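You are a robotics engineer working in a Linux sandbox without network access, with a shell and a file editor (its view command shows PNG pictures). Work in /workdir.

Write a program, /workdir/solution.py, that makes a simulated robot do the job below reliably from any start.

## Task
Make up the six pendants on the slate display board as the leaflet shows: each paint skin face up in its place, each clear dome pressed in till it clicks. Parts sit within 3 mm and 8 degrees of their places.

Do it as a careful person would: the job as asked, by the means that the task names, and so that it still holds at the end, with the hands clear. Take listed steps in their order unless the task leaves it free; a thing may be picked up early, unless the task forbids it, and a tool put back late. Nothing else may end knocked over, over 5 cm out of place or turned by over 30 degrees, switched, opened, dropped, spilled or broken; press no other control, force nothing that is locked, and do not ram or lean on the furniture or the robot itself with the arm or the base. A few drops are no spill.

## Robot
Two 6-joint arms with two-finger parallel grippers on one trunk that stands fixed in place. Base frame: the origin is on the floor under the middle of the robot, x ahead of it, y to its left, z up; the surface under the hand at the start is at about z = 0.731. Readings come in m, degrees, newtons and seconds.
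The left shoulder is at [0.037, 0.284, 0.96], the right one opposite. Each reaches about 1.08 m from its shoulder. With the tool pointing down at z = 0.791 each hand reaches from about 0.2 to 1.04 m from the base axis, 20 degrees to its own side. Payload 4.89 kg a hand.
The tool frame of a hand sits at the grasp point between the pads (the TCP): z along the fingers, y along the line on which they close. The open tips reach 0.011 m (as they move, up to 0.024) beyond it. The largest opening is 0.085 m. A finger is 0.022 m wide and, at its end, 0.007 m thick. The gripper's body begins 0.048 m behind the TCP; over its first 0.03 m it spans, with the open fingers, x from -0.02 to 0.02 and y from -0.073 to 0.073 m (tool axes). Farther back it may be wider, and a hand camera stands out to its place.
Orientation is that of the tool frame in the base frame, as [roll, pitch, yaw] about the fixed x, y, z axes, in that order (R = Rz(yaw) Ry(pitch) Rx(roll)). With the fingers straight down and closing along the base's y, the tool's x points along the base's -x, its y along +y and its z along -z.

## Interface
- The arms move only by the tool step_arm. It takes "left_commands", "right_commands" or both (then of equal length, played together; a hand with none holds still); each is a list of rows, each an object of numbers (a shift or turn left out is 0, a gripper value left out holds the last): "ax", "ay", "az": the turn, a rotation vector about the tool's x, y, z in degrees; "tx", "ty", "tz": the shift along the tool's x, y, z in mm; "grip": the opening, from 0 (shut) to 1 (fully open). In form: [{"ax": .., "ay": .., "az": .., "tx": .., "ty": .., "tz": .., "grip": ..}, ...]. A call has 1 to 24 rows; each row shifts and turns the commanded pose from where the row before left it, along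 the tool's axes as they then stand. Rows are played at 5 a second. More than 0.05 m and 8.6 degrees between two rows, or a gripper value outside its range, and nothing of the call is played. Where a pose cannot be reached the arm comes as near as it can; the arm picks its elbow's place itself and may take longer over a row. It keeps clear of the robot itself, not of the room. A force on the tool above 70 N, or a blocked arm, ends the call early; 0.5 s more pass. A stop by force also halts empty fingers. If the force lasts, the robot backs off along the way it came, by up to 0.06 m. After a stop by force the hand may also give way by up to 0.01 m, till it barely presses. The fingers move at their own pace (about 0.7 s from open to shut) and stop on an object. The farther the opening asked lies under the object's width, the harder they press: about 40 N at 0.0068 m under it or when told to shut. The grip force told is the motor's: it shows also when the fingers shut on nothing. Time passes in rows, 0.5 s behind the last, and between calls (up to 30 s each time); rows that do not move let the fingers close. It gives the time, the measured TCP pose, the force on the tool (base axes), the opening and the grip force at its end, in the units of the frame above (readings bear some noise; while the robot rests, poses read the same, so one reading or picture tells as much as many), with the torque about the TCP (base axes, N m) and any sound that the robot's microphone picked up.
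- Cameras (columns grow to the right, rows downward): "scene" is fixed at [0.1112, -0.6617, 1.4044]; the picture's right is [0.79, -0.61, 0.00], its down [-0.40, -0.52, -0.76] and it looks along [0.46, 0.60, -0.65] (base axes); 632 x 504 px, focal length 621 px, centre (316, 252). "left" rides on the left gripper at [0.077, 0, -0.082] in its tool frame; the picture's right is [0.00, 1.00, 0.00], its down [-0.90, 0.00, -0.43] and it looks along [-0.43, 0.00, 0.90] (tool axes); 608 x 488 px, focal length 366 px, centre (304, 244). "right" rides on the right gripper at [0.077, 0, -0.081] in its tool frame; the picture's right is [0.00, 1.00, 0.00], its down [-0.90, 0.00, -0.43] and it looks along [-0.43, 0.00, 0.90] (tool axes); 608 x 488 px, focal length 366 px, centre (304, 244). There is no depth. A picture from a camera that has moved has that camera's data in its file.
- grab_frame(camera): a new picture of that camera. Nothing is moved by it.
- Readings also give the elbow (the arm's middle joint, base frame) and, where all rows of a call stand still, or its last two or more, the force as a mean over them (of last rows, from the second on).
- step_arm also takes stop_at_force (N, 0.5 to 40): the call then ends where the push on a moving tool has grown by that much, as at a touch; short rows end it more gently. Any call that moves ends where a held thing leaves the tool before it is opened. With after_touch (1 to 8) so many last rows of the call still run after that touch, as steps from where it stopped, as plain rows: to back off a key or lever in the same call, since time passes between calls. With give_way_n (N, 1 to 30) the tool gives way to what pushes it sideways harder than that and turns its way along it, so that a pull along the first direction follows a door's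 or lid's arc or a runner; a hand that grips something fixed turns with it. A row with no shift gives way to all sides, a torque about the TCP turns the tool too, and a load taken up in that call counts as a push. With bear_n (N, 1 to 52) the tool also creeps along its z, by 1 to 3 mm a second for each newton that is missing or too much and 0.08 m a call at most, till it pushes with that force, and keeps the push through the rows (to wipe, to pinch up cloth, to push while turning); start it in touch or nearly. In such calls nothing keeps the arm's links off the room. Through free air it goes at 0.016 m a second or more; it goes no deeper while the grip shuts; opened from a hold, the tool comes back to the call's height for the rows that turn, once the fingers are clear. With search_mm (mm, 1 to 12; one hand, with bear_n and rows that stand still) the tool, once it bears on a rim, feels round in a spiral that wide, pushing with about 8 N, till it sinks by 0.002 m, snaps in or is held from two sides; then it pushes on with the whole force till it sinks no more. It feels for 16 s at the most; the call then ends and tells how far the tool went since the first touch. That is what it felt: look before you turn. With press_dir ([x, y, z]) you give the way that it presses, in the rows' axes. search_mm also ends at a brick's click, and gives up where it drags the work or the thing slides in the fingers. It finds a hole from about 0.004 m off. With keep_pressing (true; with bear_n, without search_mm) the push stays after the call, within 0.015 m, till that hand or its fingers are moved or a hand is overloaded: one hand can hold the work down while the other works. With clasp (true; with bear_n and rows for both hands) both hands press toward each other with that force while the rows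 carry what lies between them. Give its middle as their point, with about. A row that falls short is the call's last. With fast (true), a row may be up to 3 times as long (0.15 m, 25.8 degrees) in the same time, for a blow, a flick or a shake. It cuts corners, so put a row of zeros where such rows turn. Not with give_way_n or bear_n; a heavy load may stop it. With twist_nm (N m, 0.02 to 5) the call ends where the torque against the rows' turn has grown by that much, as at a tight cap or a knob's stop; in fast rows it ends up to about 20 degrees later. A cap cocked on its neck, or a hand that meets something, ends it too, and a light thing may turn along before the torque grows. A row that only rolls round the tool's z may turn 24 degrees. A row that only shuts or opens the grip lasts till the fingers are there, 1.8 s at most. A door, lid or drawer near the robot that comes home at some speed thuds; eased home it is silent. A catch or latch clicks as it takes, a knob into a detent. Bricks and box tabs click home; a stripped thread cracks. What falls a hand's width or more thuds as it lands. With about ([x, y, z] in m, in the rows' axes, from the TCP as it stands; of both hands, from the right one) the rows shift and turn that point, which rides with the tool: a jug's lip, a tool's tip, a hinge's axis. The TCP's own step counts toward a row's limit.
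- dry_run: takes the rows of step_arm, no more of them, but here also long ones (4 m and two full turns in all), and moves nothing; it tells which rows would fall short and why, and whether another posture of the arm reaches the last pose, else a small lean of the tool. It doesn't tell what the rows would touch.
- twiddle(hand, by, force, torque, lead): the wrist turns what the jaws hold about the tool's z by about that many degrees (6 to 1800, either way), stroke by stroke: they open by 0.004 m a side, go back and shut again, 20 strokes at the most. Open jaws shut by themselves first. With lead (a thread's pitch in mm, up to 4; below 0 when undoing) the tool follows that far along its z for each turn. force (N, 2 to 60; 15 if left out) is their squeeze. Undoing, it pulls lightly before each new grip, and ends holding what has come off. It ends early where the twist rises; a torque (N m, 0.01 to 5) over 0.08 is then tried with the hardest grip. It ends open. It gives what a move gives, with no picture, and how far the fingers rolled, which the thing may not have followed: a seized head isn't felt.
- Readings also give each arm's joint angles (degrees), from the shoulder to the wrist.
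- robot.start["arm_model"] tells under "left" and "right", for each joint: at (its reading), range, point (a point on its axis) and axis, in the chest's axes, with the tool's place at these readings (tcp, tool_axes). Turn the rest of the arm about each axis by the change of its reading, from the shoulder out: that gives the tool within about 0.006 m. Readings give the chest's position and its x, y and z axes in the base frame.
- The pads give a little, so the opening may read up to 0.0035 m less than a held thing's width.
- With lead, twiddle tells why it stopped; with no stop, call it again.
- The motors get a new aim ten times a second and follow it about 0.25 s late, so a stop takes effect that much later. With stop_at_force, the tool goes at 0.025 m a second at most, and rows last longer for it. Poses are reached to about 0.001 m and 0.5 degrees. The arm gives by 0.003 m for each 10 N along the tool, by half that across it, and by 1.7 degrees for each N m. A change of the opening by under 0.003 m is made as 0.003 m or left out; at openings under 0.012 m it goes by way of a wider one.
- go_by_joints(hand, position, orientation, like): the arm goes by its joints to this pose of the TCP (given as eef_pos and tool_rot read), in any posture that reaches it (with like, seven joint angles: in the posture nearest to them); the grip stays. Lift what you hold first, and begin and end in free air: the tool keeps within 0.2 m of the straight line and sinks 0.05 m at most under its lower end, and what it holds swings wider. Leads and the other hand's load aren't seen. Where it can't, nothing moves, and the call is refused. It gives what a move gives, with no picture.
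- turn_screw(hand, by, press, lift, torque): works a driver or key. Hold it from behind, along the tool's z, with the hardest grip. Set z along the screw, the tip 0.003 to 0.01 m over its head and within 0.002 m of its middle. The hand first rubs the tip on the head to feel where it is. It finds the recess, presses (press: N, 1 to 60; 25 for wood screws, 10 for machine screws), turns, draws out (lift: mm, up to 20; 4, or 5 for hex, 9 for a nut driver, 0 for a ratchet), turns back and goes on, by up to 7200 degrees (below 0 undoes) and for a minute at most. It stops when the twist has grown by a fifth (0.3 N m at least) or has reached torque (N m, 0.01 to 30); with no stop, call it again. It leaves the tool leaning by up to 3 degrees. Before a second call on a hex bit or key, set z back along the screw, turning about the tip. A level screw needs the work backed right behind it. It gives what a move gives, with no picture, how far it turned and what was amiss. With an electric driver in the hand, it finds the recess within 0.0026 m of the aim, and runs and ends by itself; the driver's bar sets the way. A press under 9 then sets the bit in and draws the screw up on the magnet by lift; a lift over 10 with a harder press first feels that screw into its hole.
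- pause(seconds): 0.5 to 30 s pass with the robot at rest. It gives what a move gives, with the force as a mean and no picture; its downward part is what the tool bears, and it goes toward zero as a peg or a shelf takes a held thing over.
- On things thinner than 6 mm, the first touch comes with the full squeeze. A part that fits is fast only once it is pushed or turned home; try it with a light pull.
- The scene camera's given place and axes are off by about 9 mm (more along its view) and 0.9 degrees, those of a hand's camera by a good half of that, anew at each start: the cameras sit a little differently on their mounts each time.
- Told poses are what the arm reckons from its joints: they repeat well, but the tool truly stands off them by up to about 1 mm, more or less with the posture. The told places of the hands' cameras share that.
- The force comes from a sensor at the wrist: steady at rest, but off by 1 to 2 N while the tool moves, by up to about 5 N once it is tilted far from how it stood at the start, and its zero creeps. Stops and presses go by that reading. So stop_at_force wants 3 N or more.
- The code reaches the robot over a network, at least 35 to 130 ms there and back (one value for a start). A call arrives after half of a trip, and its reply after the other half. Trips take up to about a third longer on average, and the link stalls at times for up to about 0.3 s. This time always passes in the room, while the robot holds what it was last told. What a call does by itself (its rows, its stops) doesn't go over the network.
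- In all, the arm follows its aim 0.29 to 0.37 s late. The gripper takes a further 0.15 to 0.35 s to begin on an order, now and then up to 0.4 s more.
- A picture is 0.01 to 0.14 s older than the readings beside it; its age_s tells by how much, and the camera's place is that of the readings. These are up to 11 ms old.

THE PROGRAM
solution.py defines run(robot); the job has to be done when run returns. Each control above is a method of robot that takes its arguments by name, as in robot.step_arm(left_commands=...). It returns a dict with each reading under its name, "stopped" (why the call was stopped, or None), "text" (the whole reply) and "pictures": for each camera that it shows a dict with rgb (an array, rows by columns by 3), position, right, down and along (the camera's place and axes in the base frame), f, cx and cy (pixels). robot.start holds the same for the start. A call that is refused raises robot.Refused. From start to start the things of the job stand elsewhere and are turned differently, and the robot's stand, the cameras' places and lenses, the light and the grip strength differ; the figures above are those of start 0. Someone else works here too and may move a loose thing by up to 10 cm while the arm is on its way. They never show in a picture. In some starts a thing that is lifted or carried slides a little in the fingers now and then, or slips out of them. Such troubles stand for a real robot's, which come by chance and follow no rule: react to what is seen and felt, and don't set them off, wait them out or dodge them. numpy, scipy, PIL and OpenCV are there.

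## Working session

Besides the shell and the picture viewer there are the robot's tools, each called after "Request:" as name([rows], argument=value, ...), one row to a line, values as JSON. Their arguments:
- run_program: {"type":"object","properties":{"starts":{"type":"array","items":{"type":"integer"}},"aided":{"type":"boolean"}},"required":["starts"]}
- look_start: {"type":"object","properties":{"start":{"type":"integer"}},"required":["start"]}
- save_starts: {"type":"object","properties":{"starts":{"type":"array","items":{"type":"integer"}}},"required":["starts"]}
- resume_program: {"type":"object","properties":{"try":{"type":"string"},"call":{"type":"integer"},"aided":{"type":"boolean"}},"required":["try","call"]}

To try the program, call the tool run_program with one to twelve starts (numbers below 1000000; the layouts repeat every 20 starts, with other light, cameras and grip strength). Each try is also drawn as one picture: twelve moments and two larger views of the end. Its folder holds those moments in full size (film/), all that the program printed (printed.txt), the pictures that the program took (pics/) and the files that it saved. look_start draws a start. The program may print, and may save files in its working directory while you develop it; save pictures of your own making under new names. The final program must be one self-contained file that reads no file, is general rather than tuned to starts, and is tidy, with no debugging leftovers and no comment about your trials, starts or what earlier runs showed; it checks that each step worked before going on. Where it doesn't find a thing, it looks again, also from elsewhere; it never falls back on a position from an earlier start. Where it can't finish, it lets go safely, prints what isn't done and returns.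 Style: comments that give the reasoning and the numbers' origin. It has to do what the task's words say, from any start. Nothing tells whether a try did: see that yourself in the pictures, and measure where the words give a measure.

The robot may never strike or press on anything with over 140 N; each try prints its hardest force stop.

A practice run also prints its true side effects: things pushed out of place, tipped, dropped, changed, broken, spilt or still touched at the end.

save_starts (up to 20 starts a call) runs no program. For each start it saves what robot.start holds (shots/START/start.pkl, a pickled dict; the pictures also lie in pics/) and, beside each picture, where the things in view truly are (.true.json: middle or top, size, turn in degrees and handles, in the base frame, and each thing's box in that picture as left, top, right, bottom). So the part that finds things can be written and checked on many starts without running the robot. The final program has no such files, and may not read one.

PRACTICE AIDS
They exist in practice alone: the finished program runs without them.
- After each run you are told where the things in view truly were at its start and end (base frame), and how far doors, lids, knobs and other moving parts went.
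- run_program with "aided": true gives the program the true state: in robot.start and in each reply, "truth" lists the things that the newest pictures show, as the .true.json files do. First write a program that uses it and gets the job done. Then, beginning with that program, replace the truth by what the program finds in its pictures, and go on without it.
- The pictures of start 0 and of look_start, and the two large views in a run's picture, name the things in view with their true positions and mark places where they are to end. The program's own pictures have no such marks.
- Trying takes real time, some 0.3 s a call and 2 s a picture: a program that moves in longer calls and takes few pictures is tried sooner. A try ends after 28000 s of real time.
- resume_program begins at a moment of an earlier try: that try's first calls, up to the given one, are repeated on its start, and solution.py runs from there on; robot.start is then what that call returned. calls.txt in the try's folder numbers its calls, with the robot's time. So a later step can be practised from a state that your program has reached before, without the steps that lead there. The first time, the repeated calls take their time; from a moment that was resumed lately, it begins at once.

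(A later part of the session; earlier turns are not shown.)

```bash
cd /workdir; cat src/p2.py
```

```text
# -------------------------------------------------------------------- vision

def tip_of(opening):
    """How far the tips stand beyond the TCP. They swing on links; fitted to touches."""
    return np.sqrt(57.5 ** 2 - (opening / 2 - 5.6) ** 2) - 33.3


def sample(image, pixels):
    """The image's values at an array of fractional (column, row) places."""
    grid = pixels.reshape(len(pixels), -1, 2).astype(np.float32)
    values = cv2.remap(image, grid, None, cv2.INTER_LINEAR)
    return values.reshape(pixels.shape[:-1] + image.shape[2:])


def greenness(logs):
    return logs[..., 1] - (logs[..., 0] + logs[..., 2]) / 2


class View:
    """One picture of a hand's camera."""

    DARK = 20  # grey levels added before the logarithm, so that grain in the dark stays small

    def __init__(self, picture, arm):
        self.arm, self.tool, self.rgb = arm, arm.pose, picture["rgb"]
        self.told = pose(np.array(picture["position"]) * 1000)
        axes = np.transpose([picture[axis] for axis in ("right", "down", "along")])
        self.told[:3, :3] = Rotation.from_matrix(axes).as_matrix()
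        self.focus = picture["f"]
        self.centre = np.array([picture["cx"], picture["cy"]]) - 0.5
        # In logarithms an edge is as strong in shadow as in light.
        self.levels = cv2.GaussianBlur(self.rgb.astype(np.float32), (0, 0), 0.7) + self.DARK
        self.logs = np.log(self.levels)
        self.grain = max(0.003, np.median(norm(np.diff(self.logs[::4], axis=1), axis=2)))
        self.clear = np.zeros(self.rgb.shape[:2], np.uint8)
        self.clear[4:-4, 4:-4] = 1
        # Boxes round each finger and its links; wider while the camera's place is unsure.
        half, tip, spare = arm.opening / 2, tip_of(arm.opening), 1 if arm.calibrated else 6
        for depth, across, along in ((11, (half, half + 9), (tip - 40, tip)),
                                     (8, (half + 5, half + 16), (tip - 42, tip - 8)),
                                     (15, (half + 3, half + 26), (-60, tip - 42))):
            for side in (-1, 1):
                box = itertools.product((-depth - spare, depth + spare),
                                        (side * (across[0] - spare), side * (across[1] + spare)),
                                        (along[0], along[1] + spare))
                self.blank(self.clear, apply(self.tool, list(box)))

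    @property
    def camera(self):
        return self.told @ self.arm.mount_error

    @property
    def eye(self):
        return self.camera[:3, 3]

    def project(self, points, camera=None):
        camera = self.camera if camera is None else camera
        local = (points - camera[:3, 3]) @ camera[:3, :3]
        return self.centre + self.focus * local[..., :2] / np.maximum(local[..., 2:], 5)

    def blank(self, mask, points):
        """Strike the convex hull of these points from a mask."""
        cv2.fillConvexPoly(mask, cv2.convexHull(np.int32(np.round(self.project(points)))), 0)

    def without(self, things):
        """This view with these things masked, for measuring what lies behind them."""
        other = object.__new__(View)
        other.__dict__.update(self.__dict__)
        mask = np.ones_like(self.clear)
        for thing in things:
            self.blank(mask, apply(thing.pose, thing.shape.hull))
        other.clear = self.clear & cv2.erode(mask, np.ones((7, 7), np.uint8))
        return other

    def shows(self, points):
        return sample(self.clear, self.project(points)) > 0

    def slid(self, where, rise):
        """A pose moved along the line of sight, so that it shows at the same place."""
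        sight = self.eye - where[:3, 3]
        return pose(sight * rise / sight[2]) @ where

    def colour(self, where, radius, z):
        """Median colour on a disc about a pose's axis: hue, saturation and logarithms."""
        points = apply(where, np.vstack([circle(radius * share, z, count=30)[:, :3]
                                         for share in (0.3, 0.6, 0.8, 1)]))
        shown = self.shows(points)
        logs = np.median(sample(self.logs, self.project(points[shown | ~shown.any()])), axis=0)
        rgb = np.maximum(np.exp(logs) - self.DARK, 1)
        hue, saturation, _ = cv2.cvtColor(rgb[None, None], cv2.COLOR_RGB2HSV)[0, 0]
        return hue, saturation, logs


class Trace:
    """Where a view shows the edges that are expected at a pose.

    slide lets the whole pattern shift by so many pixels first, which keeps
    single samples from settling on a parallel edge. window is how far, in
    pixels, each sample then looks for itself.
    """

    STEP = 0.5  # pixels between the samples across an edge

    def __init__(self, view, edges, where, window=0.7, slide=0):
        edges = facing_edges(edges, where, view.eye)
        points = apply(where, edges[:, :3])
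        used = view.shows(points) if len(edges) else np.zeros(0, bool)
        self.view, self.points = view, edges[used, :3]
        self.share, self.score = used.sum() / max(1, len(edges)), 0.0
        self.usable = used.sum() >= 8
        if not self.usable:
            return
        pixels = view.project(points[used])
        along = unit(view.project(apply(where, self.points + 0.1 * edges[used, 3:6])) - pixels)
        self.normals = along[:, ::-1] * (1, -1)
        reach = np.ceil(slide + 2 * window + 2)
        across = np.arange(-reach, reach + 0.1, self.STEP)
        patch = sample(view.levels, pixels[:, None, None]
                       + across[:, None, None] * self.normals[:, None, None]
                       + np.array([-1.5, 0, 1.5])[:, None] * along[:, None, None])
        patch /= patch.mean(axis=(1, 2), keepdims=True)
        profile = patch.mean(axis=2)
        slope = norm(profile[:, 2:] - profile[:, :-2], axis=2) + 1e-9
        sideways = norm(patch[:, 1:-1, 2] - patch[:, 1:-1, 0], axis=2) / 3
        across = across[1:-1]
        # An edge counts fully once it stands clear of the grain and runs the right way.
        merit = slope ** 2 / (slope ** 2 + view.grain ** 2 + 4 * sideways ** 2)
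        rows, expected = np.arange(len(pixels)), np.zeros(len(pixels))
        if slide:
            ridge = merit * (slope / ndimage.maximum_filter1d(slope, 7, axis=1)) ** 2
            shifts = np.mgrid[-slide:slide + 1, -slide:slide + 1].reshape(2, -1).T
            moves = shifts[norm(shifts, axis=1) <= slide] @ self.normals.T
            cells = np.round((moves - across[0]) / self.STEP).astype(int)
            expected = moves[np.argmax(ridge[rows, cells].sum(axis=1))]
        crest = np.zeros(slope.shape, bool)
        crest[:, 1:-1] = (slope[:, 1:-1] >= slope[:, :-2]) & (slope[:, 1:-1] > slope[:, 2:])
        liking = crest * merit * np.exp(-0.5 * ((across - expected[:, None]) / (1.5 * window)) ** 2)
        best = np.clip(np.argmax(liking, axis=1), 1, len(across) - 2)
        before, peak, after = (slope[rows, best + i] for i in (-1, 0, 1))
        vertex = (after - before) / np.maximum(2 * (2 * peak - before - after), 1e-9)
        found = across[best] + self.STEP * np.clip(vertex, -1, 1)
        self.targets = pixels + found[:, None] * self.normals
        self.weights = (crest * merit)[rows, best] * np.exp(-0.5 * ((found - expected) / window) ** 2)
        self.score = float(self.weights.mean())

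    def misfit(self, where, camera=None):
        """Weighted distances from the edges. Errors along an edge are not independent,
        so that a view counts like 40 samples with 0.3 pixels of noise."""
        pixels = self.view.project(apply(where, self.points), camera)
        scale = np.sqrt(self.weights * min(1, 40 / len(pixels))) / 0.3
        return scale * np.sum((pixels - self.targets) * self.normals, axis=1)


def improve(residuals, values):
    """One Gauss-Newton step."""
    now = residuals(values)
    slopes = np.transpose([(residuals(values + step) - now) / 0.01
                           for step in 0.01 * np.eye(len(values))])
    return values - np.linalg.lstsq(slopes, now, rcond=None)[0]


# How far a fit may stray from its guess: shifts and turns in the thing's own axes.
LYING = np.array([20, 20, 0.2, 0.3, 0.3, 20])
LEVEL = np.array([20, 20, 15, 0.5, 0.5, 20])
FREE = np.array([20, 20, 15, 15, 15, 20])
SCORE = operator.itemgetter(1)  # of what fit returns


def fit(views, edges, guess, leeway, slide=4):
    """The pose near a guess at which the edges lie on those of the views, and a
    score from 0 to 1: the share of them that the views bear out."""
    def placed(values):
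        return guess @ pose(values[:3], (*values[3:5], 0)) @ flat(0, 0, 0, values[5])

    def sized(values):
        return placed(values) @ np.diag([1 + values[6] / 100] * 3 + [1])

    # Light and blur make things seem up to half a percent larger or smaller than they are.
    found, leeway = np.zeros(7), np.r_[leeway, 0.4]
    plan = facing_edges(edges, np.eye(4), OVERHEAD)
    if np.allclose(np.sum(plan[:, :2] * plan[:, 3:5], axis=1), 0):
        leeway[5] = 0.01  # rings show no turn
    for window in (2, 1.5, 1.2, 1, 0.7, 0.7):
        traces = [Trace(view, edges, sized(found), window, slide) for view in views]
        traces, slide = [trace for trace in traces if trace.usable], 0
        if not traces:
            return guess, 0.0
        found = improve(lambda values: np.concatenate(
            [trace.misfit(sized(values)) for trace in traces] + [values / leeway]), found)
    return placed(found), np.prod([trace.score for trace in traces]) ** (1 / len(traces))


def edge_map(view, grid, cell):
    """The edges of a view, redrawn on a level grid of points. Their directions are given
    as doubled angles, so that it doesn't matter which side is the brighter."""
    pixels, height = view.project(grid), view.eye[2] - grid[0, 0, 2]
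    # Beyond some 55 degrees from the vertical, things are too distorted to be matched.
    clear = sample(view.clear, pixels) * (norm(grid - view.eye, axis=2) < 1.75 * height)
    clear = cv2.erode(clear, np.ones((3, 3), np.uint8))
    blur = max(0.3, 0.5 * cell * view.focus / height)
    logs = sample(cv2.GaussianBlur(view.logs, (0, 0), blur), pixels)
    dx, dy = cv2.Scharr(logs, -1, 0, 1), cv2.Scharr(logs, -1, 1, 0)
    energy = np.sum(dx * dx + dy * dy, axis=2)
    floor = 3 * np.percentile(energy[clear > 0], 40) + 1e-6 if clear.any() else 1
    doubled = np.dstack([np.sum(dx * dx - dy * dy, axis=2), np.sum(2 * dx * dy, axis=2)])
    return np.float32(doubled * (clear / (energy + floor))[..., None])


def edge_pattern(view, edges, where, pivot, half, cell):
    """How edges at a pose would show in an edge map through the pivot, half cells round it."""
    edges, sight = facing_edges(edges, where, view.eye), view.eye - apply(where, pivot)
    flatten = where[:3, :3].T @ np.r_[np.eye(2), [-sight[:2] / sight[2]]]
    cells = np.clip(np.round((edges[:, :3] - pivot) @ flatten / cell), -half, half).astype(int) + half
    tx, ty = unit(edges[:, 3:6] @ flatten).T
    pattern = np.zeros((2 * half + 1, 2 * half + 1, 2), np.float32)
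    np.add.at(pattern, tuple(cells.T), np.c_[ty * ty - tx * tx, -2 * tx * ty] / max(1, len(edges)))
    return pattern


def search(views, edges, place, spread, heights, turns, cell):
    """Poses, the best first, at which edges agree with all views: within spread of a
    place, at any of these heights and turned in any of these ways."""
    points = facing_edges(edges, np.eye(4), OVERHEAD)[:, :3]
    pivot = np.array([0, 0, points[:, 2].mean()])
    half, reach = int(1.1 * norm(points - pivot, axis=1).max() / cell) + 2, int(spread / cell)
    steps = cell * np.arange(-reach - half, reach + half + 1)
    grid = np.dstack(np.broadcast_arrays(place[0] + steps[:, None], place[1] + steps, pivot[2]))
    turns = [turn @ pose(-pivot) for turn in turns]
    middle = pose((*place[:2], np.mean(heights) + pivot[2]))
    patterns = [np.dstack([edge_pattern(view, edges, middle @ turn, pivot, half, cell)
                           for view in views]) for turn in turns]
    best, which = [], []
    for z in heights:
        seen = np.dstack([edge_map(view, grid + (0, 0, z), cell) for view in views]) / len(views)
        scores = np.array([cv2.matchTemplate(seen, pattern, cv2.TM_CCORR) for pattern in patterns])
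        best.append(scores.max(axis=0))
        which.append(scores.argmax(axis=0))
    best = np.array(best)
    peaks = np.argwhere((best > 0.22) & (best == ndimage.maximum_filter(best, (5, 9, 9))))
    return [pose(grid[i + half, j + half] + (0, 0, heights[k])) @ turns[which[k][i, j]]
            for k, i, j in peaks[np.argsort(-best[tuple(peaks.T)])]]


def loop_score(views, where):
    """How well the better view shows a bezel's loop; its wall may hide it from the other."""
    return max(Trace(view, LOOP, where, 0.8, 1).score for view in views)


def turned_to_loop(views, where):
    """A bezel's pose, turned about its axis to where the views show the loop, and how well."""
    turns = (where @ flat(0, 0, 0, yaw) for yaw in range(0, 360, 3))
    return max(((turned, loop_score(views, turned)) for turned in turns), key=SCORE)
```

```bash
cd /workdir; cat src/p3.py
```

```text
# ----------------------------------------------------------------- the table

class Thing:
    """Something that was seen on the table."""

    def __init__(self, shape, where, colour=None):
        self.shape, self.pose, self.colour = shape, where, colour
        self.seated, self.level = False, True
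        self.spread = 22  # how far it may lie from that pose
        self.sighting = np.inf  # distance of the best look at it so far
        self.failures = []  # the arms that have had trouble with it

    @property
    def middle(self):
        return apply(self.pose, self.shape.middle)

    def distance(self, points):
        return self.shape.distance(apply(inv(self.pose), points))

    def beside(self, points):
        """Distance of points from the thing as seen from above; negative over it."""
        local = (points[..., :2] - self.middle[:2]) @ flat(0, 0, 0, yaw_of(self.pose))[:2, :2]
        if self.shape.round:
            return norm(local, axis=-1) - self.shape.width / 2
        return (abs(local) - (self.shape.length / 2, self.shape.width / 2)).max(axis=-1)

    @property
    def overturned(self):
        return tilt_of(self.pose) > 50

    @property
    def top(self):
        return self.pose[2, 3] + self.shape.height


def least_glare(views, where):
    return max(views, key=lambda view: view.colour(where, 12, SKIN.height)[1])


def paint_of(views, where):
    """The name of the paint on a disc at this pose, or None if it shows none."""
    hue, saturation, _ = least_glare(views, where).colour(where, 12, SKIN.height)
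    name = min(HUES, key=lambda paint: abs(wrapped(hue - HUES[paint])))
    if name in ("red", "pink"):  # near in hue, but pink is the paler
        name = "red" if wrapped(hue) + 30 * (saturation - 0.5) > -1 else "pink"
    # The table is a dull green and bare wood a dull yellow, so those two must be vivid.
    vivid = saturation > {"green": 0.36, "yellow": 0.6}.get(name, 0.25)
    return name if vivid and abs(wrapped(hue - HUES[name])) < min(25, abs(hue - WOOD_HUE)) else None


def pattern_of(view, where):
    """Spectrum of a skin's marbling along rings, without the slow changes that light makes."""
    rings = apply(where, [circle(radius, SKIN.height, count=180)[:, :3] for radius in range(4, 16)])
    spectrum = np.fft.rfft(sample(view.logs, view.project(rings)).mean(axis=2))
    spectrum[:, :3] = 0
    return unit(spectrum)


class Table:
    """What is known of the table, its walls and all that stands on it."""

    CELL = 5

    def __init__(self):
        self.z = 735.0  # about as the brief gives it; measured once the board is found
        xs, ys = np.arange(-100, 1500, self.CELL), np.arange(-1400, 1400, self.CELL)
        self.cells = np.stack(np.meshgrid(xs, ys, indexing="ij"), axis=-1).astype(float)
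        self.seen = np.zeros(self.cells.shape[:2], bool)
        self.green = self.seen.copy()
        self.bare = np.zeros(self.seen.shape)  # distance to where the top was not seen green
        self.frame = np.eye(4)  # x runs from the front edge to the back wall
        self.low, self.high = np.full(2, -2000.0), np.full(2, 2000.0)  # its corners in that frame
        self.leaflets = []
        self.surveyed = False
        self.things = []

    def all(self, shape):
        return [thing for thing in self.things if thing.shape is shape]

    def forget(self, thing):
        if thing in self.things:
            self.things.remove(thing)

    # -- room to move

    def chart(self, view):
        """Add a view from high up to the map of the green top, and outline the top anew."""
        points = np.dstack([self.cells, np.full(self.seen.shape, self.z)])
        pixels = view.project(points)
        shown = (sample(view.clear, pixels) > 0) & ((points - view.eye) @ view.camera[:3, 2] > 50)
        shown &= norm(points - view.eye, axis=2) < 2.2 * (view.eye[2] - self.z)
        logs = sample(cv2.GaussianBlur(view.logs, (0, 0), 1.2), pixels)
        # Walls, floor and paper are beige or brown: more red than green, under any colour cast.
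        green = shown & (greenness(logs) > 0.055) & (logs[..., 1] > logs[..., 0] + 0.01)
        self.seen |= shown
        self.green |= ndimage.binary_opening(green)
        self.bare = ndimage.distance_transform_edt(ndimage.binary_closing(self.green, iterations=5),
                                                   self.CELL)
        patches, _ = ndimage.label(self.green)
        sizes = np.bincount(patches.ravel())
        top = self.cells[self.green & (sizes[patches] > 400)]
        if len(top) == 0:
            return
        hull = cv2.convexHull(np.float32(top))[:, 0]
        # The top is far longer than deep, so it is narrowest straight across.
        yaw = min(np.arange(-60, 60, 0.5), key=lambda a: np.ptp(hull @ flat(0, 0, 0, a)[:2, 0]))
        self.frame = flat(0, 0, 0, yaw)
        local = hull @ self.frame[:2, :2]
        self.low, self.high = local.min(axis=0), local.max(axis=0)

    def find_leaflets(self):
        """Find the leaflets by their lower edges: green before and beside, none behind."""
        explained = self.green.copy()
        for thing in self.things:
            if not thing.shape.round:
                explained |= thing.beside(self.cells) < 8
        evidence = np.float32(self.seen) - 2 * np.float32(explained & self.seen)
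        evidence[(self.cells @ self.frame[:2, 0] < self.low[0] + 50)] = -1
        span = np.arange(-250, 251, self.CELL)
        around = np.stack(np.meshgrid(span, span, indexing="ij"), axis=-1)
        yaws, scores = yaw_of(self.frame) + np.arange(-16, 17, 2), []
        for yaw in yaws:
            behind, aside = np.moveaxis(around @ flat(0, 0, 0, yaw)[:2, :2], 2, 0)
            inner = (behind >= 0) & (behind < 30) & (abs(aside) < LEAFLET_WIDTH / 2)
            outer = (behind >= -15) & (behind < 30) & (abs(aside) < LEAFLET_WIDTH / 2 + 25)
            outer &= ~inner
            scores.append(np.minimum(cv2.filter2D(evidence, -1, inner / inner.sum()),
                                     -cv2.filter2D(evidence, -1, outer / outer.sum())))
        best, self.leaflets = np.max(scores, axis=0), []
        while best.max() > 0.4:
            peak = np.unravel_index(np.argmax(best), best.shape)
            yaw = yaws[np.argmax([score[peak] for score in scores])]
            self.leaflets.append(flat(*self.cells[peak], 0, yaw))
            local = (self.cells - self.cells[peak]) @ self.leaflets[-1][:2, :2]
            best[(abs(local) < (100, LEAFLET_WIDTH)).all(axis=2)] = 0

    def leaflet_distance(self, points):
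        distance = np.full(points.shape[:-1], np.inf)
        for leaflet in self.leaflets:
            x, y, z = np.moveaxis(apply(inv(raised(leaflet, self.z)), points), -1, 0)
            face = (z * LEAFLET_DEPTH - x * LEAFLET_HEIGHT) / np.hypot(LEAFLET_DEPTH, LEAFLET_HEIGHT)
            side = np.max([face, z - LEAFLET_HEIGHT, x - LEAFLET_DEPTH - 50], axis=0)
            end = abs(y) - LEAFLET_WIDTH / 2
            distance = np.minimum(distance, np.where((side > 0) & (end > 0), np.hypot(side, end),
                                                     np.maximum(side, end)))
        return distance

    def room(self, points):
        """Distance of points from all that is tall. Beyond the known top there is taken
        to be wall, except on the robot's side."""
        x, y, z = np.moveaxis(apply(inv(self.frame), points), -1, 0)
        distance = np.min([self.high[0] - x, self.high[1] - y, y - self.low[1],
                           self.leaflet_distance(points)], axis=0)
        return distance if self.surveyed else np.minimum(distance, z - self.z - LEAFLET_HEIGHT)

    def lattice(self, spacing, border):
        """Evenly spread points on the top."""
        axes = [np.linspace(low + border, high - border,
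                            max(1, int(np.ceil((high - low - 2 * border) / spacing)) + 1))
                for low, high in zip(self.low, self.high)]
        return apply(self.frame, [(x, y, self.z) for x, y in itertools.product(*axes)])

    def bareness(self, points, part):
        """How far round points the top is known to be bare, but for this part."""
        cells = np.moveaxis(points[..., :2] - self.cells[0, 0], -1, 0) / self.CELL
        charted = ndimage.map_coordinates(self.bare, cells, order=0) + 15  # less the charts' parallax
        return np.min([charted] + [thing.beside(points) for thing in self.things if thing is not part],
                      axis=0)

    def free_spots(self, part):
        """Places where a part can lie in any turn, with room for the fingers or to tumble."""
        radius = norm(part.shape.hull[0, :2]) + (50 if part.overturned else 25)
        spots = self.lattice(30, radius + (60 if part.overturned else 20))
        return spots[self.bareness(spots, part) > radius]

    def neighbours(self, part):
        """All that could be in the hand's way at a part."""
        posts = [Thing(POST, rest.pose @ post) for rest in self.all(REST) for post in POSTS]
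        return [thing for thing in self.things + posts
                if thing is not part and thing.beside(part.middle) < part.shape.length / 2 + 70]

    # -- things

    def supports(self, shape, place):
        """The heights at which a part could lie level at this place, the likeliest first."""
        beneath = [thing for thing in self.things
                   if thing.shape.length > max(50, shape.length) and thing.beside(place) < 4]
        heights = sorted((thing.top for thing in beneath), reverse=True)
        if shape is SKIN and any(thing.shape is REST for thing in beneath):
            heights.insert(0, self.z + POST.height)
        return heights + [self.z] * all(thing.beside(place) > -4 for thing in beneath)

    def settle(self, view, shape, point):
        """Fit a round part that shows at a point of one view, taking it to lie level."""
        edges, rim = (CUP, 11) if shape is BEZEL else (shape.edges, 4)
        guess = view.slid(pose(point), self.supports(shape, point)[0] + rim - point[2])
        return fit([view], edges, raised(guess, -rim), LYING + (0, 0, 2, 0, 0, 0), 8)

    def gap_under(self, shape, where):
        """How far a part at this pose would float over the nearest support, or sink into it."""
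        return min((shape.bottom(where) - height
                    for height in self.supports(shape, apply(where, shape.middle))), key=abs)

    def matches(self, views, part, turns, leeway):
        """The poses, with score and paint, at which views show a part in one of some turns."""
        shape, finds = part.shape, []
        edges, cell = CUP if shape is BEZEL else shape.edges, 1 if shape.round else 2.5
        # Its like, known to be another, must not pass for it; nor any ring for a dome.
        rivals = [thing for thing in self.things if thing is not part
                  and (thing.shape is shape or shape is DOME and thing.shape.round)]

        def vacant(where):
            middle = apply(where, shape.middle)
            return all(norm(thing.middle - middle) > 13 and thing.distance(middle) > 0
                       for thing in rivals)

        def fitted(start):
            where, score = fit(views, edges, start, leeway, 7)
            if shape is DOME and leeway is LEVEL:
                # It has much the same outline either way up, but only one way at a likely height.
                score -= 0.015 * np.clip(abs(self.gap_under(shape, where)) - 1.5, 0, 4)
            return where, score

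        # A strip looks much the same when shifted by a pocket, so the search must cover that.
        guesses = search(views, edges, part.middle, part.spread + (0 if shape.round else 60),
                         self.z + np.arange(-5, 48, 2.5 * cell), turns[::1 + len(turns) // 200], cell)
        for guess in list(filter(vacant, guesses))[:5]:
            starts = [pose(apply(guess, shape.middle)) @ turn @ pose(-shape.middle) for turn in turns]
            starts.sort(key=lambda start: -sum(Trace(view, edges, start, 1, 6).score for view in views))
            where, score = max(map(fitted, [guess] * (len(turns) > 4) + starts[:4]), key=SCORE)
            paint = paint_of(views, where) if shape is SKIN else None
            if shape is BEZEL and score > 0.42:
                where, loop = turned_to_loop(views, where)
                where, score = fit(views, BEZEL.edges, where, leeway, 0)[0], score * (loop > 0.5)
            if score > 0.42 and vacant(where) and (paint or shape is not SKIN):
                finds.append((where, score - (paint != part.colour), paint))
        return finds

    def locate(self, views, part):
        """Measure a part in views from two sides, however it lies. Says whether it is there."""
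        shape, finds = part.shape, []
        if shape.round:
            groups = [[flat(0, 0, 0, way) @ pose(turn=(tilt, 0, 0)) for tilt in tilts
                       for way in np.arange(0, 360, 360 / max(1, int(25 * np.sin(np.radians(tilt)))))]
                      for tilts in ((0, 180), range(10, 51, 10), range(60, 171, 12))]
        else:
            level = [flat(0, 0, 0, yaw_of(part.pose) + turn / 2)
                     for turn in range(-part.spread, part.spread, 6)]
            groups = [level, [turn @ pose(turn=(roll, pitch, 0)) for roll in range(-36, 37, 12)
                              for pitch in (0, 4, -4, 8, -8) for turn in level]]
        # With more freedom anything fits a little better, which must not count.
        for turns, handicap in zip(groups, (0, 0.06, 0.08)):
            if all(score < 0.72 - handicap for _, score, _ in finds):
                finds += [(where, score - handicap, paint) for where, score, paint
                          in self.matches(views, part, turns, FREE if handicap else LEVEL)]
        if not finds:
            return False
        where, _, paint = max(finds, key=SCORE)
        part.pose, part.colour, part.spread, part.sighting = where, paint, 22, 0
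        part.level = tilt_of(where) < 3
        if shape.round:
            # What it lies on tells its height better than the views do. Glass is measured
            # roughly, but clear of all edges it can only lie level.
            level = flat(*part.middle, yaw_of(where)) @ pose(turn=(0, 180 * part.overturned, 0))
            level = level @ pose(-shape.middle)
            gap = self.gap_under(shape, level)
            clear = all(thing is part or abs(thing.beside(part.middle)) > 18 for thing in self.things)
            slack = 2.5 if shape is DOME and clear else 1
            part.level = tilt_of(inv(level) @ where) < 5 * slack ** 2 and abs(gap) < 2 * slack
            if part.level:
                part.pose = raised(level, -gap)
        return True

    def enter(self, view, shape, where, colour=None):
        """Note a sighting, as a thing already known if it can be that one."""
        single = shape in (BOARD, REST, MAT)
        known = [thing for thing in self.all(shape) if single or apart(thing.pose, where) < 25]
        thing = known[0] if known else Thing(shape, where, colour)
        if not known:
            self.things.append(thing)
        if single and where[:3, 1] @ thing.pose[:3, 1] < 0:
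            where = where @ flat(0, 0, 0, 180)  # they look the same both ways round
        sighting = norm(view.eye - where[:3, 3]) * (1 if view.arm.calibrated else 3)
        # A place is good to about a hundredth of the distance; beyond that, the thing has moved.
        moved = single and norm(offset(thing.pose, where)) > 0.015 * sighting
        if not thing.seated and (sighting < thing.sighting or moved):
            thing.pose, thing.colour, thing.sighting = where, colour, sighting
        return thing

    def scan(self, view, outline, z, yaws, cell):
        """Poses, the best first, at which a level outline shows anywhere in a view."""
        height, ahead = view.eye[2] - z, view.camera[:3, 2]
        place = view.eye + 0.8 * height * ahead
        return search([view], outline, place, height, [z], [flat(0, 0, 0, yaw) for yaw in yaws], cell)

    def spot_large(self, view):
        """Find the board, the strips, the skin rest and the mat in a view."""
        found = []
        for shape in (BOARD, STRIP, REST, MAT):
            ways = 2 if shape is STRIP else 1
            guesses = self.scan(view, shape.outline, self.z, np.arange(0, 180 * ways, 3), 3.2)
            for guess in guesses[:3 * ways]:
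                if any(thing.beside(guess[:3, 3]) < 0 for thing in found
                       if shape is not STRIP or thing.shape is STRIP):
                    continue
                where, score = max((fit([view], shape.edges, view.slid(guess, rise), LEVEL)
                                    for rise in (0, -12, 12)), key=SCORE)
                hue, saturation, logs = view.colour(where, 20, shape.height)
                wooden = saturation > 0.3 and abs(hue - WOOD_HUE) < 15
                dark = logs.mean() < np.median(view.logs[view.clear > 0]) - 0.1 and not wooden
                # A bare rectangle is easily mimicked, so it must fit well and have its colour.
                sure = {REST: wooden and score > 0.75, MAT: dark and score > 0.8}.get(shape, score > 0.7)
                if sure and Trace(view, shape.edges, where).share > 0.7:
                    if self.surveyed and shape is not STRIP:
                        where = flat(*view.slid(where, self.z - where[2, 3])[:3, 3], yaw_of(where))
                    found.append(self.enter(view, shape, where))
        return found

    def identify(self, view, point):
        """Tell which round part shows at a point, if any: its shape, pose and paint."""
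        where = pose(point)
        if paint_of([view], raised(where, -SKIN.height)):
            found, score = self.settle(view, SKIN, point)
            paint = paint_of([view], found)
            return (SKIN, found, paint) if paint and score > 0.4 else None
        cup, cup_score = self.settle(view, BEZEL, point)
        # Glass shows the colour of what is under it; a bezel is grey and has its loop.
        inside = greenness(view.colour(where, 11, 0)[2])
        outside = greenness(sample(view.logs, view.project(apply(where, circle(26, 0)[:, :3]))))
        opaque = inside < 0.4 * np.percentile(outside, 15) and np.percentile(outside, 15) > 0.055
        if cup_score > 0.42:
            cup, loop = turned_to_loop([view], cup)
            if opaque or cup_score + loop > 1.25:
                return BEZEL, cup, None
        found, score = self.settle(view, DOME, point)
        return (DOME, found, None) if score > 0.52 and not opaque else None

    def spot_round(self, view):
        """Find the loose bezels, skins and domes in a view."""
        cell, found = max(0.8, (view.eye[2] - self.z) / 330), []
        # Rings of several sizes, for the three kinds lying higher or lower than 12 mm.
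        rings = [ring for radius in (17, 18.5, 20, 21.5)
                 for ring in self.scan(view, circle(radius, 0), self.z + 12, [0], cell)[:20]]
        # Pockets, and parts that sit in them, are rings too.
        taken = [apply(strip.pose @ pocket, (0, 0, 4)) for strip in self.all(STRIP)
                 for pocket in POCKETS]
        taken += [apply(thing.pose, (0, 0, 10)) for thing in self.all(BEZEL) if thing.seated]
        taken = [(point, 12) for point in taken]
        for ring in rings:
            point = ring[:3, 3]
            local = apply(inv(self.frame), point)[:2]
            if (any(norm(np.cross(other - point, unit(view.eye - point))) < gap for other, gap in taken)
                    or (local < self.low - 10).any() or (local > self.high + 10).any()
                    or self.leaflet_distance(np.linspace(point, view.eye, 40)).min() < 8
                    or not view.shows(apply(ring, BEZEL.hull * (1, 1, 0))).all()):
                continue
            identity = self.identify(view, point)
            taken.append((point, 26 if identity else 3))
            if identity:
                found.append(self.enter(view, *identity))
        return found

    def spot(self, view, large=True, keep=None):
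        """Bring the things up to date with a view. A loose part is dropped from the
        list when a good look at its place no longer shows it."""
        found = (self.spot_large(view) if large else []) + self.spot_round(view)
        for thing in list(self.things):
            shape = thing.shape
            if thing is keep or thing.seated or not (shape.round or shape is STRIP and large):
                continue
            replaced = any(other.sighting < thing.sighting and apart(thing.pose, other.pose) < 20
                           for other in self.things if other.shape.round and shape.round)
            sight = view.eye - thing.pose[:3, 3]
            plain = (norm(sight) < 295 + shape.length and sight[2] > 0.85 * norm(sight)
                     and thing.level and view.shows(apply(thing.pose, shape.hull * 1.1)).all())
            if replaced or plain and thing not in found:
                self.forget(thing)
        return found
```

```bash
cd /workdir; cat src/p4.py
```

```text
# ------------------------------------------------------------------ the arms

class Trouble(Exception):
    """A step did not work out; the text says how."""


DOWN = pose(turn=(0, 180, 0))  # fingers down, closing along y, the camera toward -x
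OPEN = 85
TOUCH = 4  # the least force that the wrist's sensor tells safely while the tool moves
CARRY = 62  # height of the tips on the way: clear of the pendants, yet no great fall


def between(start, end, yaw=None, stride=45):
    """Poses from start to end, no farther apart than a row may go (50 mm, 8.6 degrees)."""
    yaw = wrapped(yaw_of(end) - yaw_of(start)) if yaw is None else yaw
    rest = offset(flat(0, 0, 0, yaw) @ start, end)[3:]
    shift = end[:3, 3] - start[:3, 3]
    count = int(max(norm(shift) / stride, (abs(yaw) + norm(rest)) / 8.2)) + 1
    path = []
    for share in np.arange(1, count + 1) / count:
        path.append(flat(0, 0, 0, yaw * share) @ start @ pose(turn=rest * share))
        path[-1][:3, 3] = start[:3, 3] + shift * share
    return path


def carried(tools, points):
    """Points of the tool's frame, for each of many tool poses."""
    return np.einsum("nij,kj->nki", tools[:, :3, :3], points) + tools[:, None, :3, 3]


class Arm:
    """One arm with its gripper and camera."""

    # From the arm model: upper arm, forearm, the wrist's two offsets, and wrist to TCP.
    UPPER, FORE, ASIDE, LINK, HAND = 425, 392, 134, 100, 242

    def __init__(self, robot, name, table):
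        self.robot, self.name, self.table, self.other = robot, name, table, None
        self.side = 1 if name == "left" else -1
        self.base = 1000 * np.add(robot.start["chest position"],
                                  robot.start["arm_model"][name]["point"][0])
        self.mount_error, self.calibrated = np.eye(4), False
        self.held, self.in_hand = None, None  # the part in the fingers, and its pose in the tool
        self.bay, self.parked, self.heard = self.bays()[6], False, ""
        self.read(robot.start)
        self.aim = self.pose  # rows count from the commanded pose, which is not told
        self.mount = inv(self.pose) @ View(robot.start["pictures"][name], self).told

    def read(self, reply):
        turn = Rotation.from_euler("xyz", reply[self.name + "_tool_rot"], degrees=True)
        self.pose = pose(1000 * np.array(reply[self.name + "_eef_pos"]), turn.as_rotvec(degrees=True))
        self.opening = 1000 * reply[self.name + "_width"]
        self.heard += str(reply.get("heard") or "")

    def picture(self):
        return View(self.robot.grab_frame(camera=self.name)["pictures"][self.name], self)

    # -- reach and room

    def posture(self, tools):
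        """For tool poses: balls that enclose the arm (centres, radii), the margin to the
        limits of its reach, and the hand's yaw counted on through the last joint."""
        axis, up = tools[:, :3, 2], np.array([0, 0, 1.0])
        wrist = tools[:, :3, 3] - self.HAND * axis
        x, y, _ = (wrist - self.base).T
        heading = np.arctan2(y, x) + self.side * np.arcsin(np.minimum(1, self.ASIDE / np.hypot(x, y)))
        ahead = np.c_[np.cos(heading), np.sin(heading), 0 * heading]
        outward = self.side * np.cross(up, ahead)
        link = unit(np.cross(axis, self.side * outward))
        knuckle = wrist - self.LINK * link
        forearm_end = knuckle + self.ASIDE * outward
        out, rise = np.sum((knuckle - self.base) * ahead, axis=1), knuckle[:, 2] - self.base[2]
        span = np.hypot(out, rise)
        lift = np.arctan2(rise, out) + np.arccos(np.clip(
            (self.UPPER ** 2 + span ** 2 - self.FORE ** 2) / (2 * self.UPPER * span), -1, 1))
        elbow = self.base + self.UPPER * (np.cos(lift)[:, None] * ahead + np.sin(lift)[:, None] * up)
        roll = np.degrees(np.arctan2(np.sum(np.cross(link, tools[:, :3, 0]) * axis, axis=1),
                                     -np.sum(link * tools[:, :3, 0], axis=1)))
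        # The elbow neither folded, stretched nor behind the trunk; the last joint within 175.
        margin = np.min([span - 150, 805 - span, self.UPPER * np.cos(lift) + 130,
                         3 * (170 - abs(roll))], axis=0)
        half, tip = self.opening / 2, tip_of(self.opening)
        hand = [(0, 0, -242, 62), (0, 0, -190, 52), (0, 0, -140, 46), (0, 0, -95, 48), (77, 0, -90, 36)]
        hand += [(0, side * y, z, radius) for side in (-1, 1) for y, z, radius in
                 ((50, -62, 28), (half + 12, tip - 42, 19), (half + 6, tip - 12, 14))]
        if self.held:
            hand += [(*corner, 0) for corner in apply(self.in_hand, self.held.shape.hull[::10])]
        hand = np.array(hand)
        links = [(knuckle, 65), (forearm_end, 70), (elbow, 80), (self.base + 0 * elbow, 85)]
        links += [(elbow + share * (forearm_end - elbow), 55) for share in (0.25, 0.5, 0.75)]
        links += [(elbow + share * (self.base - elbow) - self.ASIDE * outward, radius)
                  for share, radius in ((0, 85), (0.3, 70), (0.5, 70), (0.7, 70), (1, 90))]
        centres = np.hstack([carried(tools, hand[:, :3]), np.stack([at for at, _ in links], axis=1)])
        return centres, np.r_[hand[:, 3], [r for _, r in links]], margin, np.degrees(heading) + roll

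    def room(self, tools, alone=False):
        """For tool poses: how much is to spare, in reach and toward walls, leaflets, the
        table and the other arm (if alone: once that is parked). Below 0 is too little."""
        centres, radii, margin, _ = self.posture(np.asarray(tools))
        gaps = self.table.room(centres) - radii - 12
        heights = centres[..., 2] - self.table.z - radii - 20
        gaps = np.minimum(gaps, np.where(radii > 50, heights, np.inf))  # only the hand may come low
        others, sizes, _, _ = self.other.posture((self.other.bay if alone else self.other.pose)[None])
        spacing = norm(centres[:, :, None] - others[0], axis=3) - sizes
        gaps = np.minimum(gaps, spacing.min(axis=2) - radii - 15)
        return np.minimum(margin, gaps.min(axis=1))

    def route(self, goal):
        """A free path to a goal: straight, or else by a place where the hand has room to turn."""
        least = min(0, self.room([self.aim])[0] - 3)  # from a tight spot, no tighter
        height = max(self.aim[2, 3], goal[2, 3])
        places = [np.r_[self.base[:2] + radius * flat(0, 0, 0, self.side * angle)[:2, 0], height + lift]
                  for radius in (400, 520, 640, 760) for angle in range(-75, 31, 15)
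                  for lift in (0, 120, 300)]
        places.sort(key=lambda at: norm(at - self.aim[:3, 3]) + norm(at - goal[:3, 3]) + 3 * at[2])
        detours = ([pose(at - end[:3, 3]) @ end for end in (self.aim, goal)] for at in places)
        for stops in itertools.chain([[]], detours):
            stops = np.array([self.aim, *stops, goal])
            yaws, path = self.posture(stops)[3], []
            for start, end, rough in zip(stops, stops[1:], np.diff(yaws)):
                turn = rough + wrapped(yaw_of(end) - yaw_of(start) - rough)
                path += between(start, end, turn, 28 if self.held else 45)
            if self.room(path).min() >= least:
                return path
        return None

    # -- moving

    def rows(self, path):
        return [dict(zip(("tx", "ty", "tz", "ax", "ay", "az"), offset(start, end).tolist()))
                for start, end in zip([self.aim, *path], path)]

    def play(self, path, opening=None, **options):
        """Send a path as rows. Returns why it was stopped, or None."""
        for first in range(0, len(path), 24):
            rows, before = self.rows(path[first:first + 24]), self.pose
            if opening is not None and first == 0:
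                rows[0]["grip"] = float(opening) / OPEN
            reply = self.robot.step_arm(**{self.name + "_commands": rows}, **options)
            self.read(reply)
            self.aim, self.parked = path[first + len(rows) - 1], False
            if reply["stopped"]:
                self.aim = before = self.pose
            if self.held and not self.holding():
                # It fell a moment before the stop, or else before the call began.
                part = self.let_go()
                part.pose = flat(*before[:2, 3], self.table.z + 10, yaw_of(before @ self.in_hand))
                part.level, part.spread = False, 80
                raise Trouble("the part has slipped out")
            if reply["stopped"]:
                break
        # Small errors are mostly the servos' scatter, so only a part of them is taken over.
        error = offset(self.aim, self.pose)
        self.aim = nudged(self.aim, error * (0.4 if norm(error) < 1.5 else 1))
        return reply["stopped"]

    def follow(self, path, opening=None):
        """Go along a path through free air, and let the arm settle for a row."""
        stopped = self.play(path + path[-1:], opening)
        if stopped:
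            raise Trouble(stopped)
        if norm(offset(path[-1], self.pose)) > 5:
            raise Trouble("the arm fell short of its goal")

    def travel(self, goal, opening=None):
        path = self.route(goal)
        if path is None:
            raise Trouble("there is no free way for the arm")
        self.follow(path, opening)

    def rise(self, height):
        """Go straight up until the tips are so high above the table."""
        missing = self.table.z + height - apply(self.pose, (0, 0, tip_of(self.opening)))[2]
        if missing > 1:
            self.follow(between(self.aim, raised(self.aim, missing), stride=15))

    def arrive(self, goal, tolerance=0.35):
        """Come to a nearby pose exactly. The joints stick on steps under a millimetre,
        so each try takes a short run-up."""
        for attempt in range(4):
            run_up = pose((2 * (attempt > 0), 0, 4)) @ goal
            self.follow(between(self.aim, run_up, stride=20) + [run_up]
                        + between(run_up, goal, stride=2.5) + [goal])
            if apart(goal, self.pose) < tolerance:
                break

    def lower(self, depth, stride=1.5):
        """Go straight down by depth, or until something is touched; says whether it was."""
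        goal = raised(self.aim, -depth)
        stopped = self.play(between(self.aim, goal, stride=stride) + [goal], stop_at_force=TOUCH)
        if stopped and "as was asked" not in stopped:
            raise Trouble(stopped)
        return bool(stopped)

    def grip(self, opening):
        self.play([self.aim] * 3, opening)

    def holding(self):
        return abs(self.opening - self.held.shape.width) < 2.2

    def let_go(self):
        part, self.held = self.held, None
        part.pose = self.pose @ self.in_hand
        self.grip(max(self.opening, part.shape.width) + 6)
        return part

    def stands(self, point, yaws, opening):
        """The possible poses of the upright hand, in these turns, with the tips 10 mm over a point."""
        goals = np.array([raised(flat(*point, yaw), 10 + tip_of(opening)) @ DOWN for yaw in yaws])
        return goals[np.minimum(self.room(goals, True), self.room(raised(goals, 40), True)) > 0]

    def stand_over(self, point, yaws, opening):
        goals = self.stands(point, yaws, opening)
        if len(goals) == 0:
            raise Trouble("the hand cannot stand upright there")
        goal = goals[np.argmin(abs(self.posture(goals)[3] - self.posture(self.aim[None])[3]))]
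        self.travel(raised(goal, max(5, self.table.z + CARRY - point[2])))
        self.grip(opening)
        self.arrive(goal, 0.8)

    def bays(self):
        """Poses in which the arm stands aside, from the farthest out."""
        return [flat(*self.base[:2], self.table.z + 330, self.side * angle) @ flat(440, 0, 0, yaw) @ DOWN
                for angle in range(35, -30, -8) for yaw in (0, 60, -60)]

    def park(self):
        """Stand aside, as far out as the walls allow, to leave the table to the other arm."""
        for bay, room in zip(self.bays(), self.room(self.bays())):
            path = self.route(bay) if room > 10 and not self.parked else None
            if path:
                self.follow(path)
                self.bay, self.parked = bay, True

    # -- looking

    def viewpoint(self, point, distance, yaw, lean):
        """The tool pose that shows a point 13 degrees above the picture's middle, clear of
        the fingers. With no lean, that is nearly straight from above."""
        sight = apply(self.mount, distance * pose(turn=(13, 0, 0))[:3, 2])
        return flat(*point, yaw) @ DOWN @ pose(turn=(0, lean, 0)) @ pose(-sight)

    def viewpoints(self, point, distance, yaw, lean=0, alone=False):
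        """The possible poses from which to see a point, those most like the one asked first."""
        options = sorted(itertools.product(range(-180, 180, 15), (-30, -15, 0, 12, 25, 40), (1, 1.3)),
                         key=lambda o: abs(o[0]) / 8 + abs(o[1] - lean) - min(0, o[1]) + 60 * o[2])
        tools = np.array([self.viewpoint(point, distance * farther, yaw + turn, leaning)
                          for turn, leaning, farther in options])
        return tools[self.room(tools, alone) > 5]

    def look_from(self, goals):
        """A picture from the first of some poses to which there is a way, or None."""
        for goal in goals[:8]:
            path = self.route(goal)
            if path:
                self.follow(path + [goal], OPEN)
                return self.picture()
        return None

    def look_at(self, point, distance, yaw=None, lean=0):
        yaw = yaw_of(self.aim) if yaw is None else yaw
        return self.look_from(self.viewpoints(point, distance, yaw, lean))

    def look_twice(self, point, distance, angle, yaw=None):
        """Two pictures of a point, with about this angle between their lines of sight."""
        first = self.look_at(point, distance, yaw, 25)
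        goals = self.viewpoints(point, distance, yaw_of(self.aim), 25 - angle)
        if first:
            likeness = unit((goals @ self.mount)[:, :3, 3] - point) @ unit(first.eye - point)
            goals = goals[np.argsort(np.maximum(likeness, np.cos(np.radians(angle - 5))), kind="stable")]
        second = first and self.look_from(goals)
        if not second:
            raise Trouble("the hand cannot get a view of the place")
        return [first, second]

    def calibrate(self, thing):
        """Find how the camera truly sits on the hand, from views of one large thing from
        several sides: only the true mount puts it at the same place in all of them, and
        at the height at which the fingertips feel it."""
        shape, traces, heights = thing.shape, [], []
        x, y, _ = thing.pose[:3, 3] - self.base
        heading, centre = np.degrees(np.arctan2(y, x)), apply(thing.pose, (0, 0, shape.height))
        values = np.zeros(12)  # corrections to the thing's pose and to the mount
        leeway = np.r_[LEVEL, 5, 5, 5, 0.6, 0.6, 0.6]  # the mount's, as the brief gives it

        def residuals(v):
            where, error = nudged(thing.pose, v[:6]), nudged(np.eye(4), v[6:])
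            return np.concatenate([trace.misfit(where, trace.view.told @ error) for trace in traces]
                                  + [v / leeway, (where[2, 3] - np.array(heights)) / 0.1])

        for turn, lean, distance in ((0, 0, 300), (0, 40, 200), (90, 40, 200), (90, 0, 200),
                                     (0, -15, 200), (-90, 0, 200), (-90, 40, 200)):
            view = self.look_at(centre, distance, heading + turn, lean)
            if view is None:
                continue
            guess = nudged(thing.pose, values[:6])
            guesses = search([view], shape.outline, guess[:3, 3], 40, guess[2, 3] + np.arange(-21, 22, 3),
                             [flat(0, 0, 0, yaw_of(guess) + yaw) for yaw in (-1.5, 0, 1.5)], 2)
            where, score = max((fit([view], shape.edges, start, FREE) for start in [guess] + guesses[:3]),
                               key=SCORE)
            if score > 0.55:
                traces.append(Trace(view, shape.edges, where))
                values = improve(residuals, improve(residuals, values))
                self.mount_error = nudged(np.eye(4), values[6:])
        self.mount_error = np.eye(4)
        if len(traces) < 4 or 0.3 * norm(residuals(values)) / np.sqrt(40 * len(traces)) > 1.2:
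            raise Trouble(f"the views of the {shape.name} do not agree")
        # This spot is bare on the board, on a strip and on the skin rest alike.
        spot = apply(nudged(thing.pose, values[:6]), (30, 0, shape.height))
        self.stand_over(spot, yaw_of(thing.pose) + np.arange(0, 360, 90), 0)
        if self.lower(14):
            heights.append(self.pose[2, 3] - tip_of(0) - shape.height)
        self.rise(CARRY)
        if not heights or abs(heights[0] + shape.height - spot[2]) > 4:
            raise Trouble(f"the {shape.name} is not felt where it is seen")
        values = improve(residuals, values)
        thing.pose, self.mount_error = nudged(thing.pose, values[:6]), nudged(np.eye(4), values[6:])
        self.calibrated = True
```

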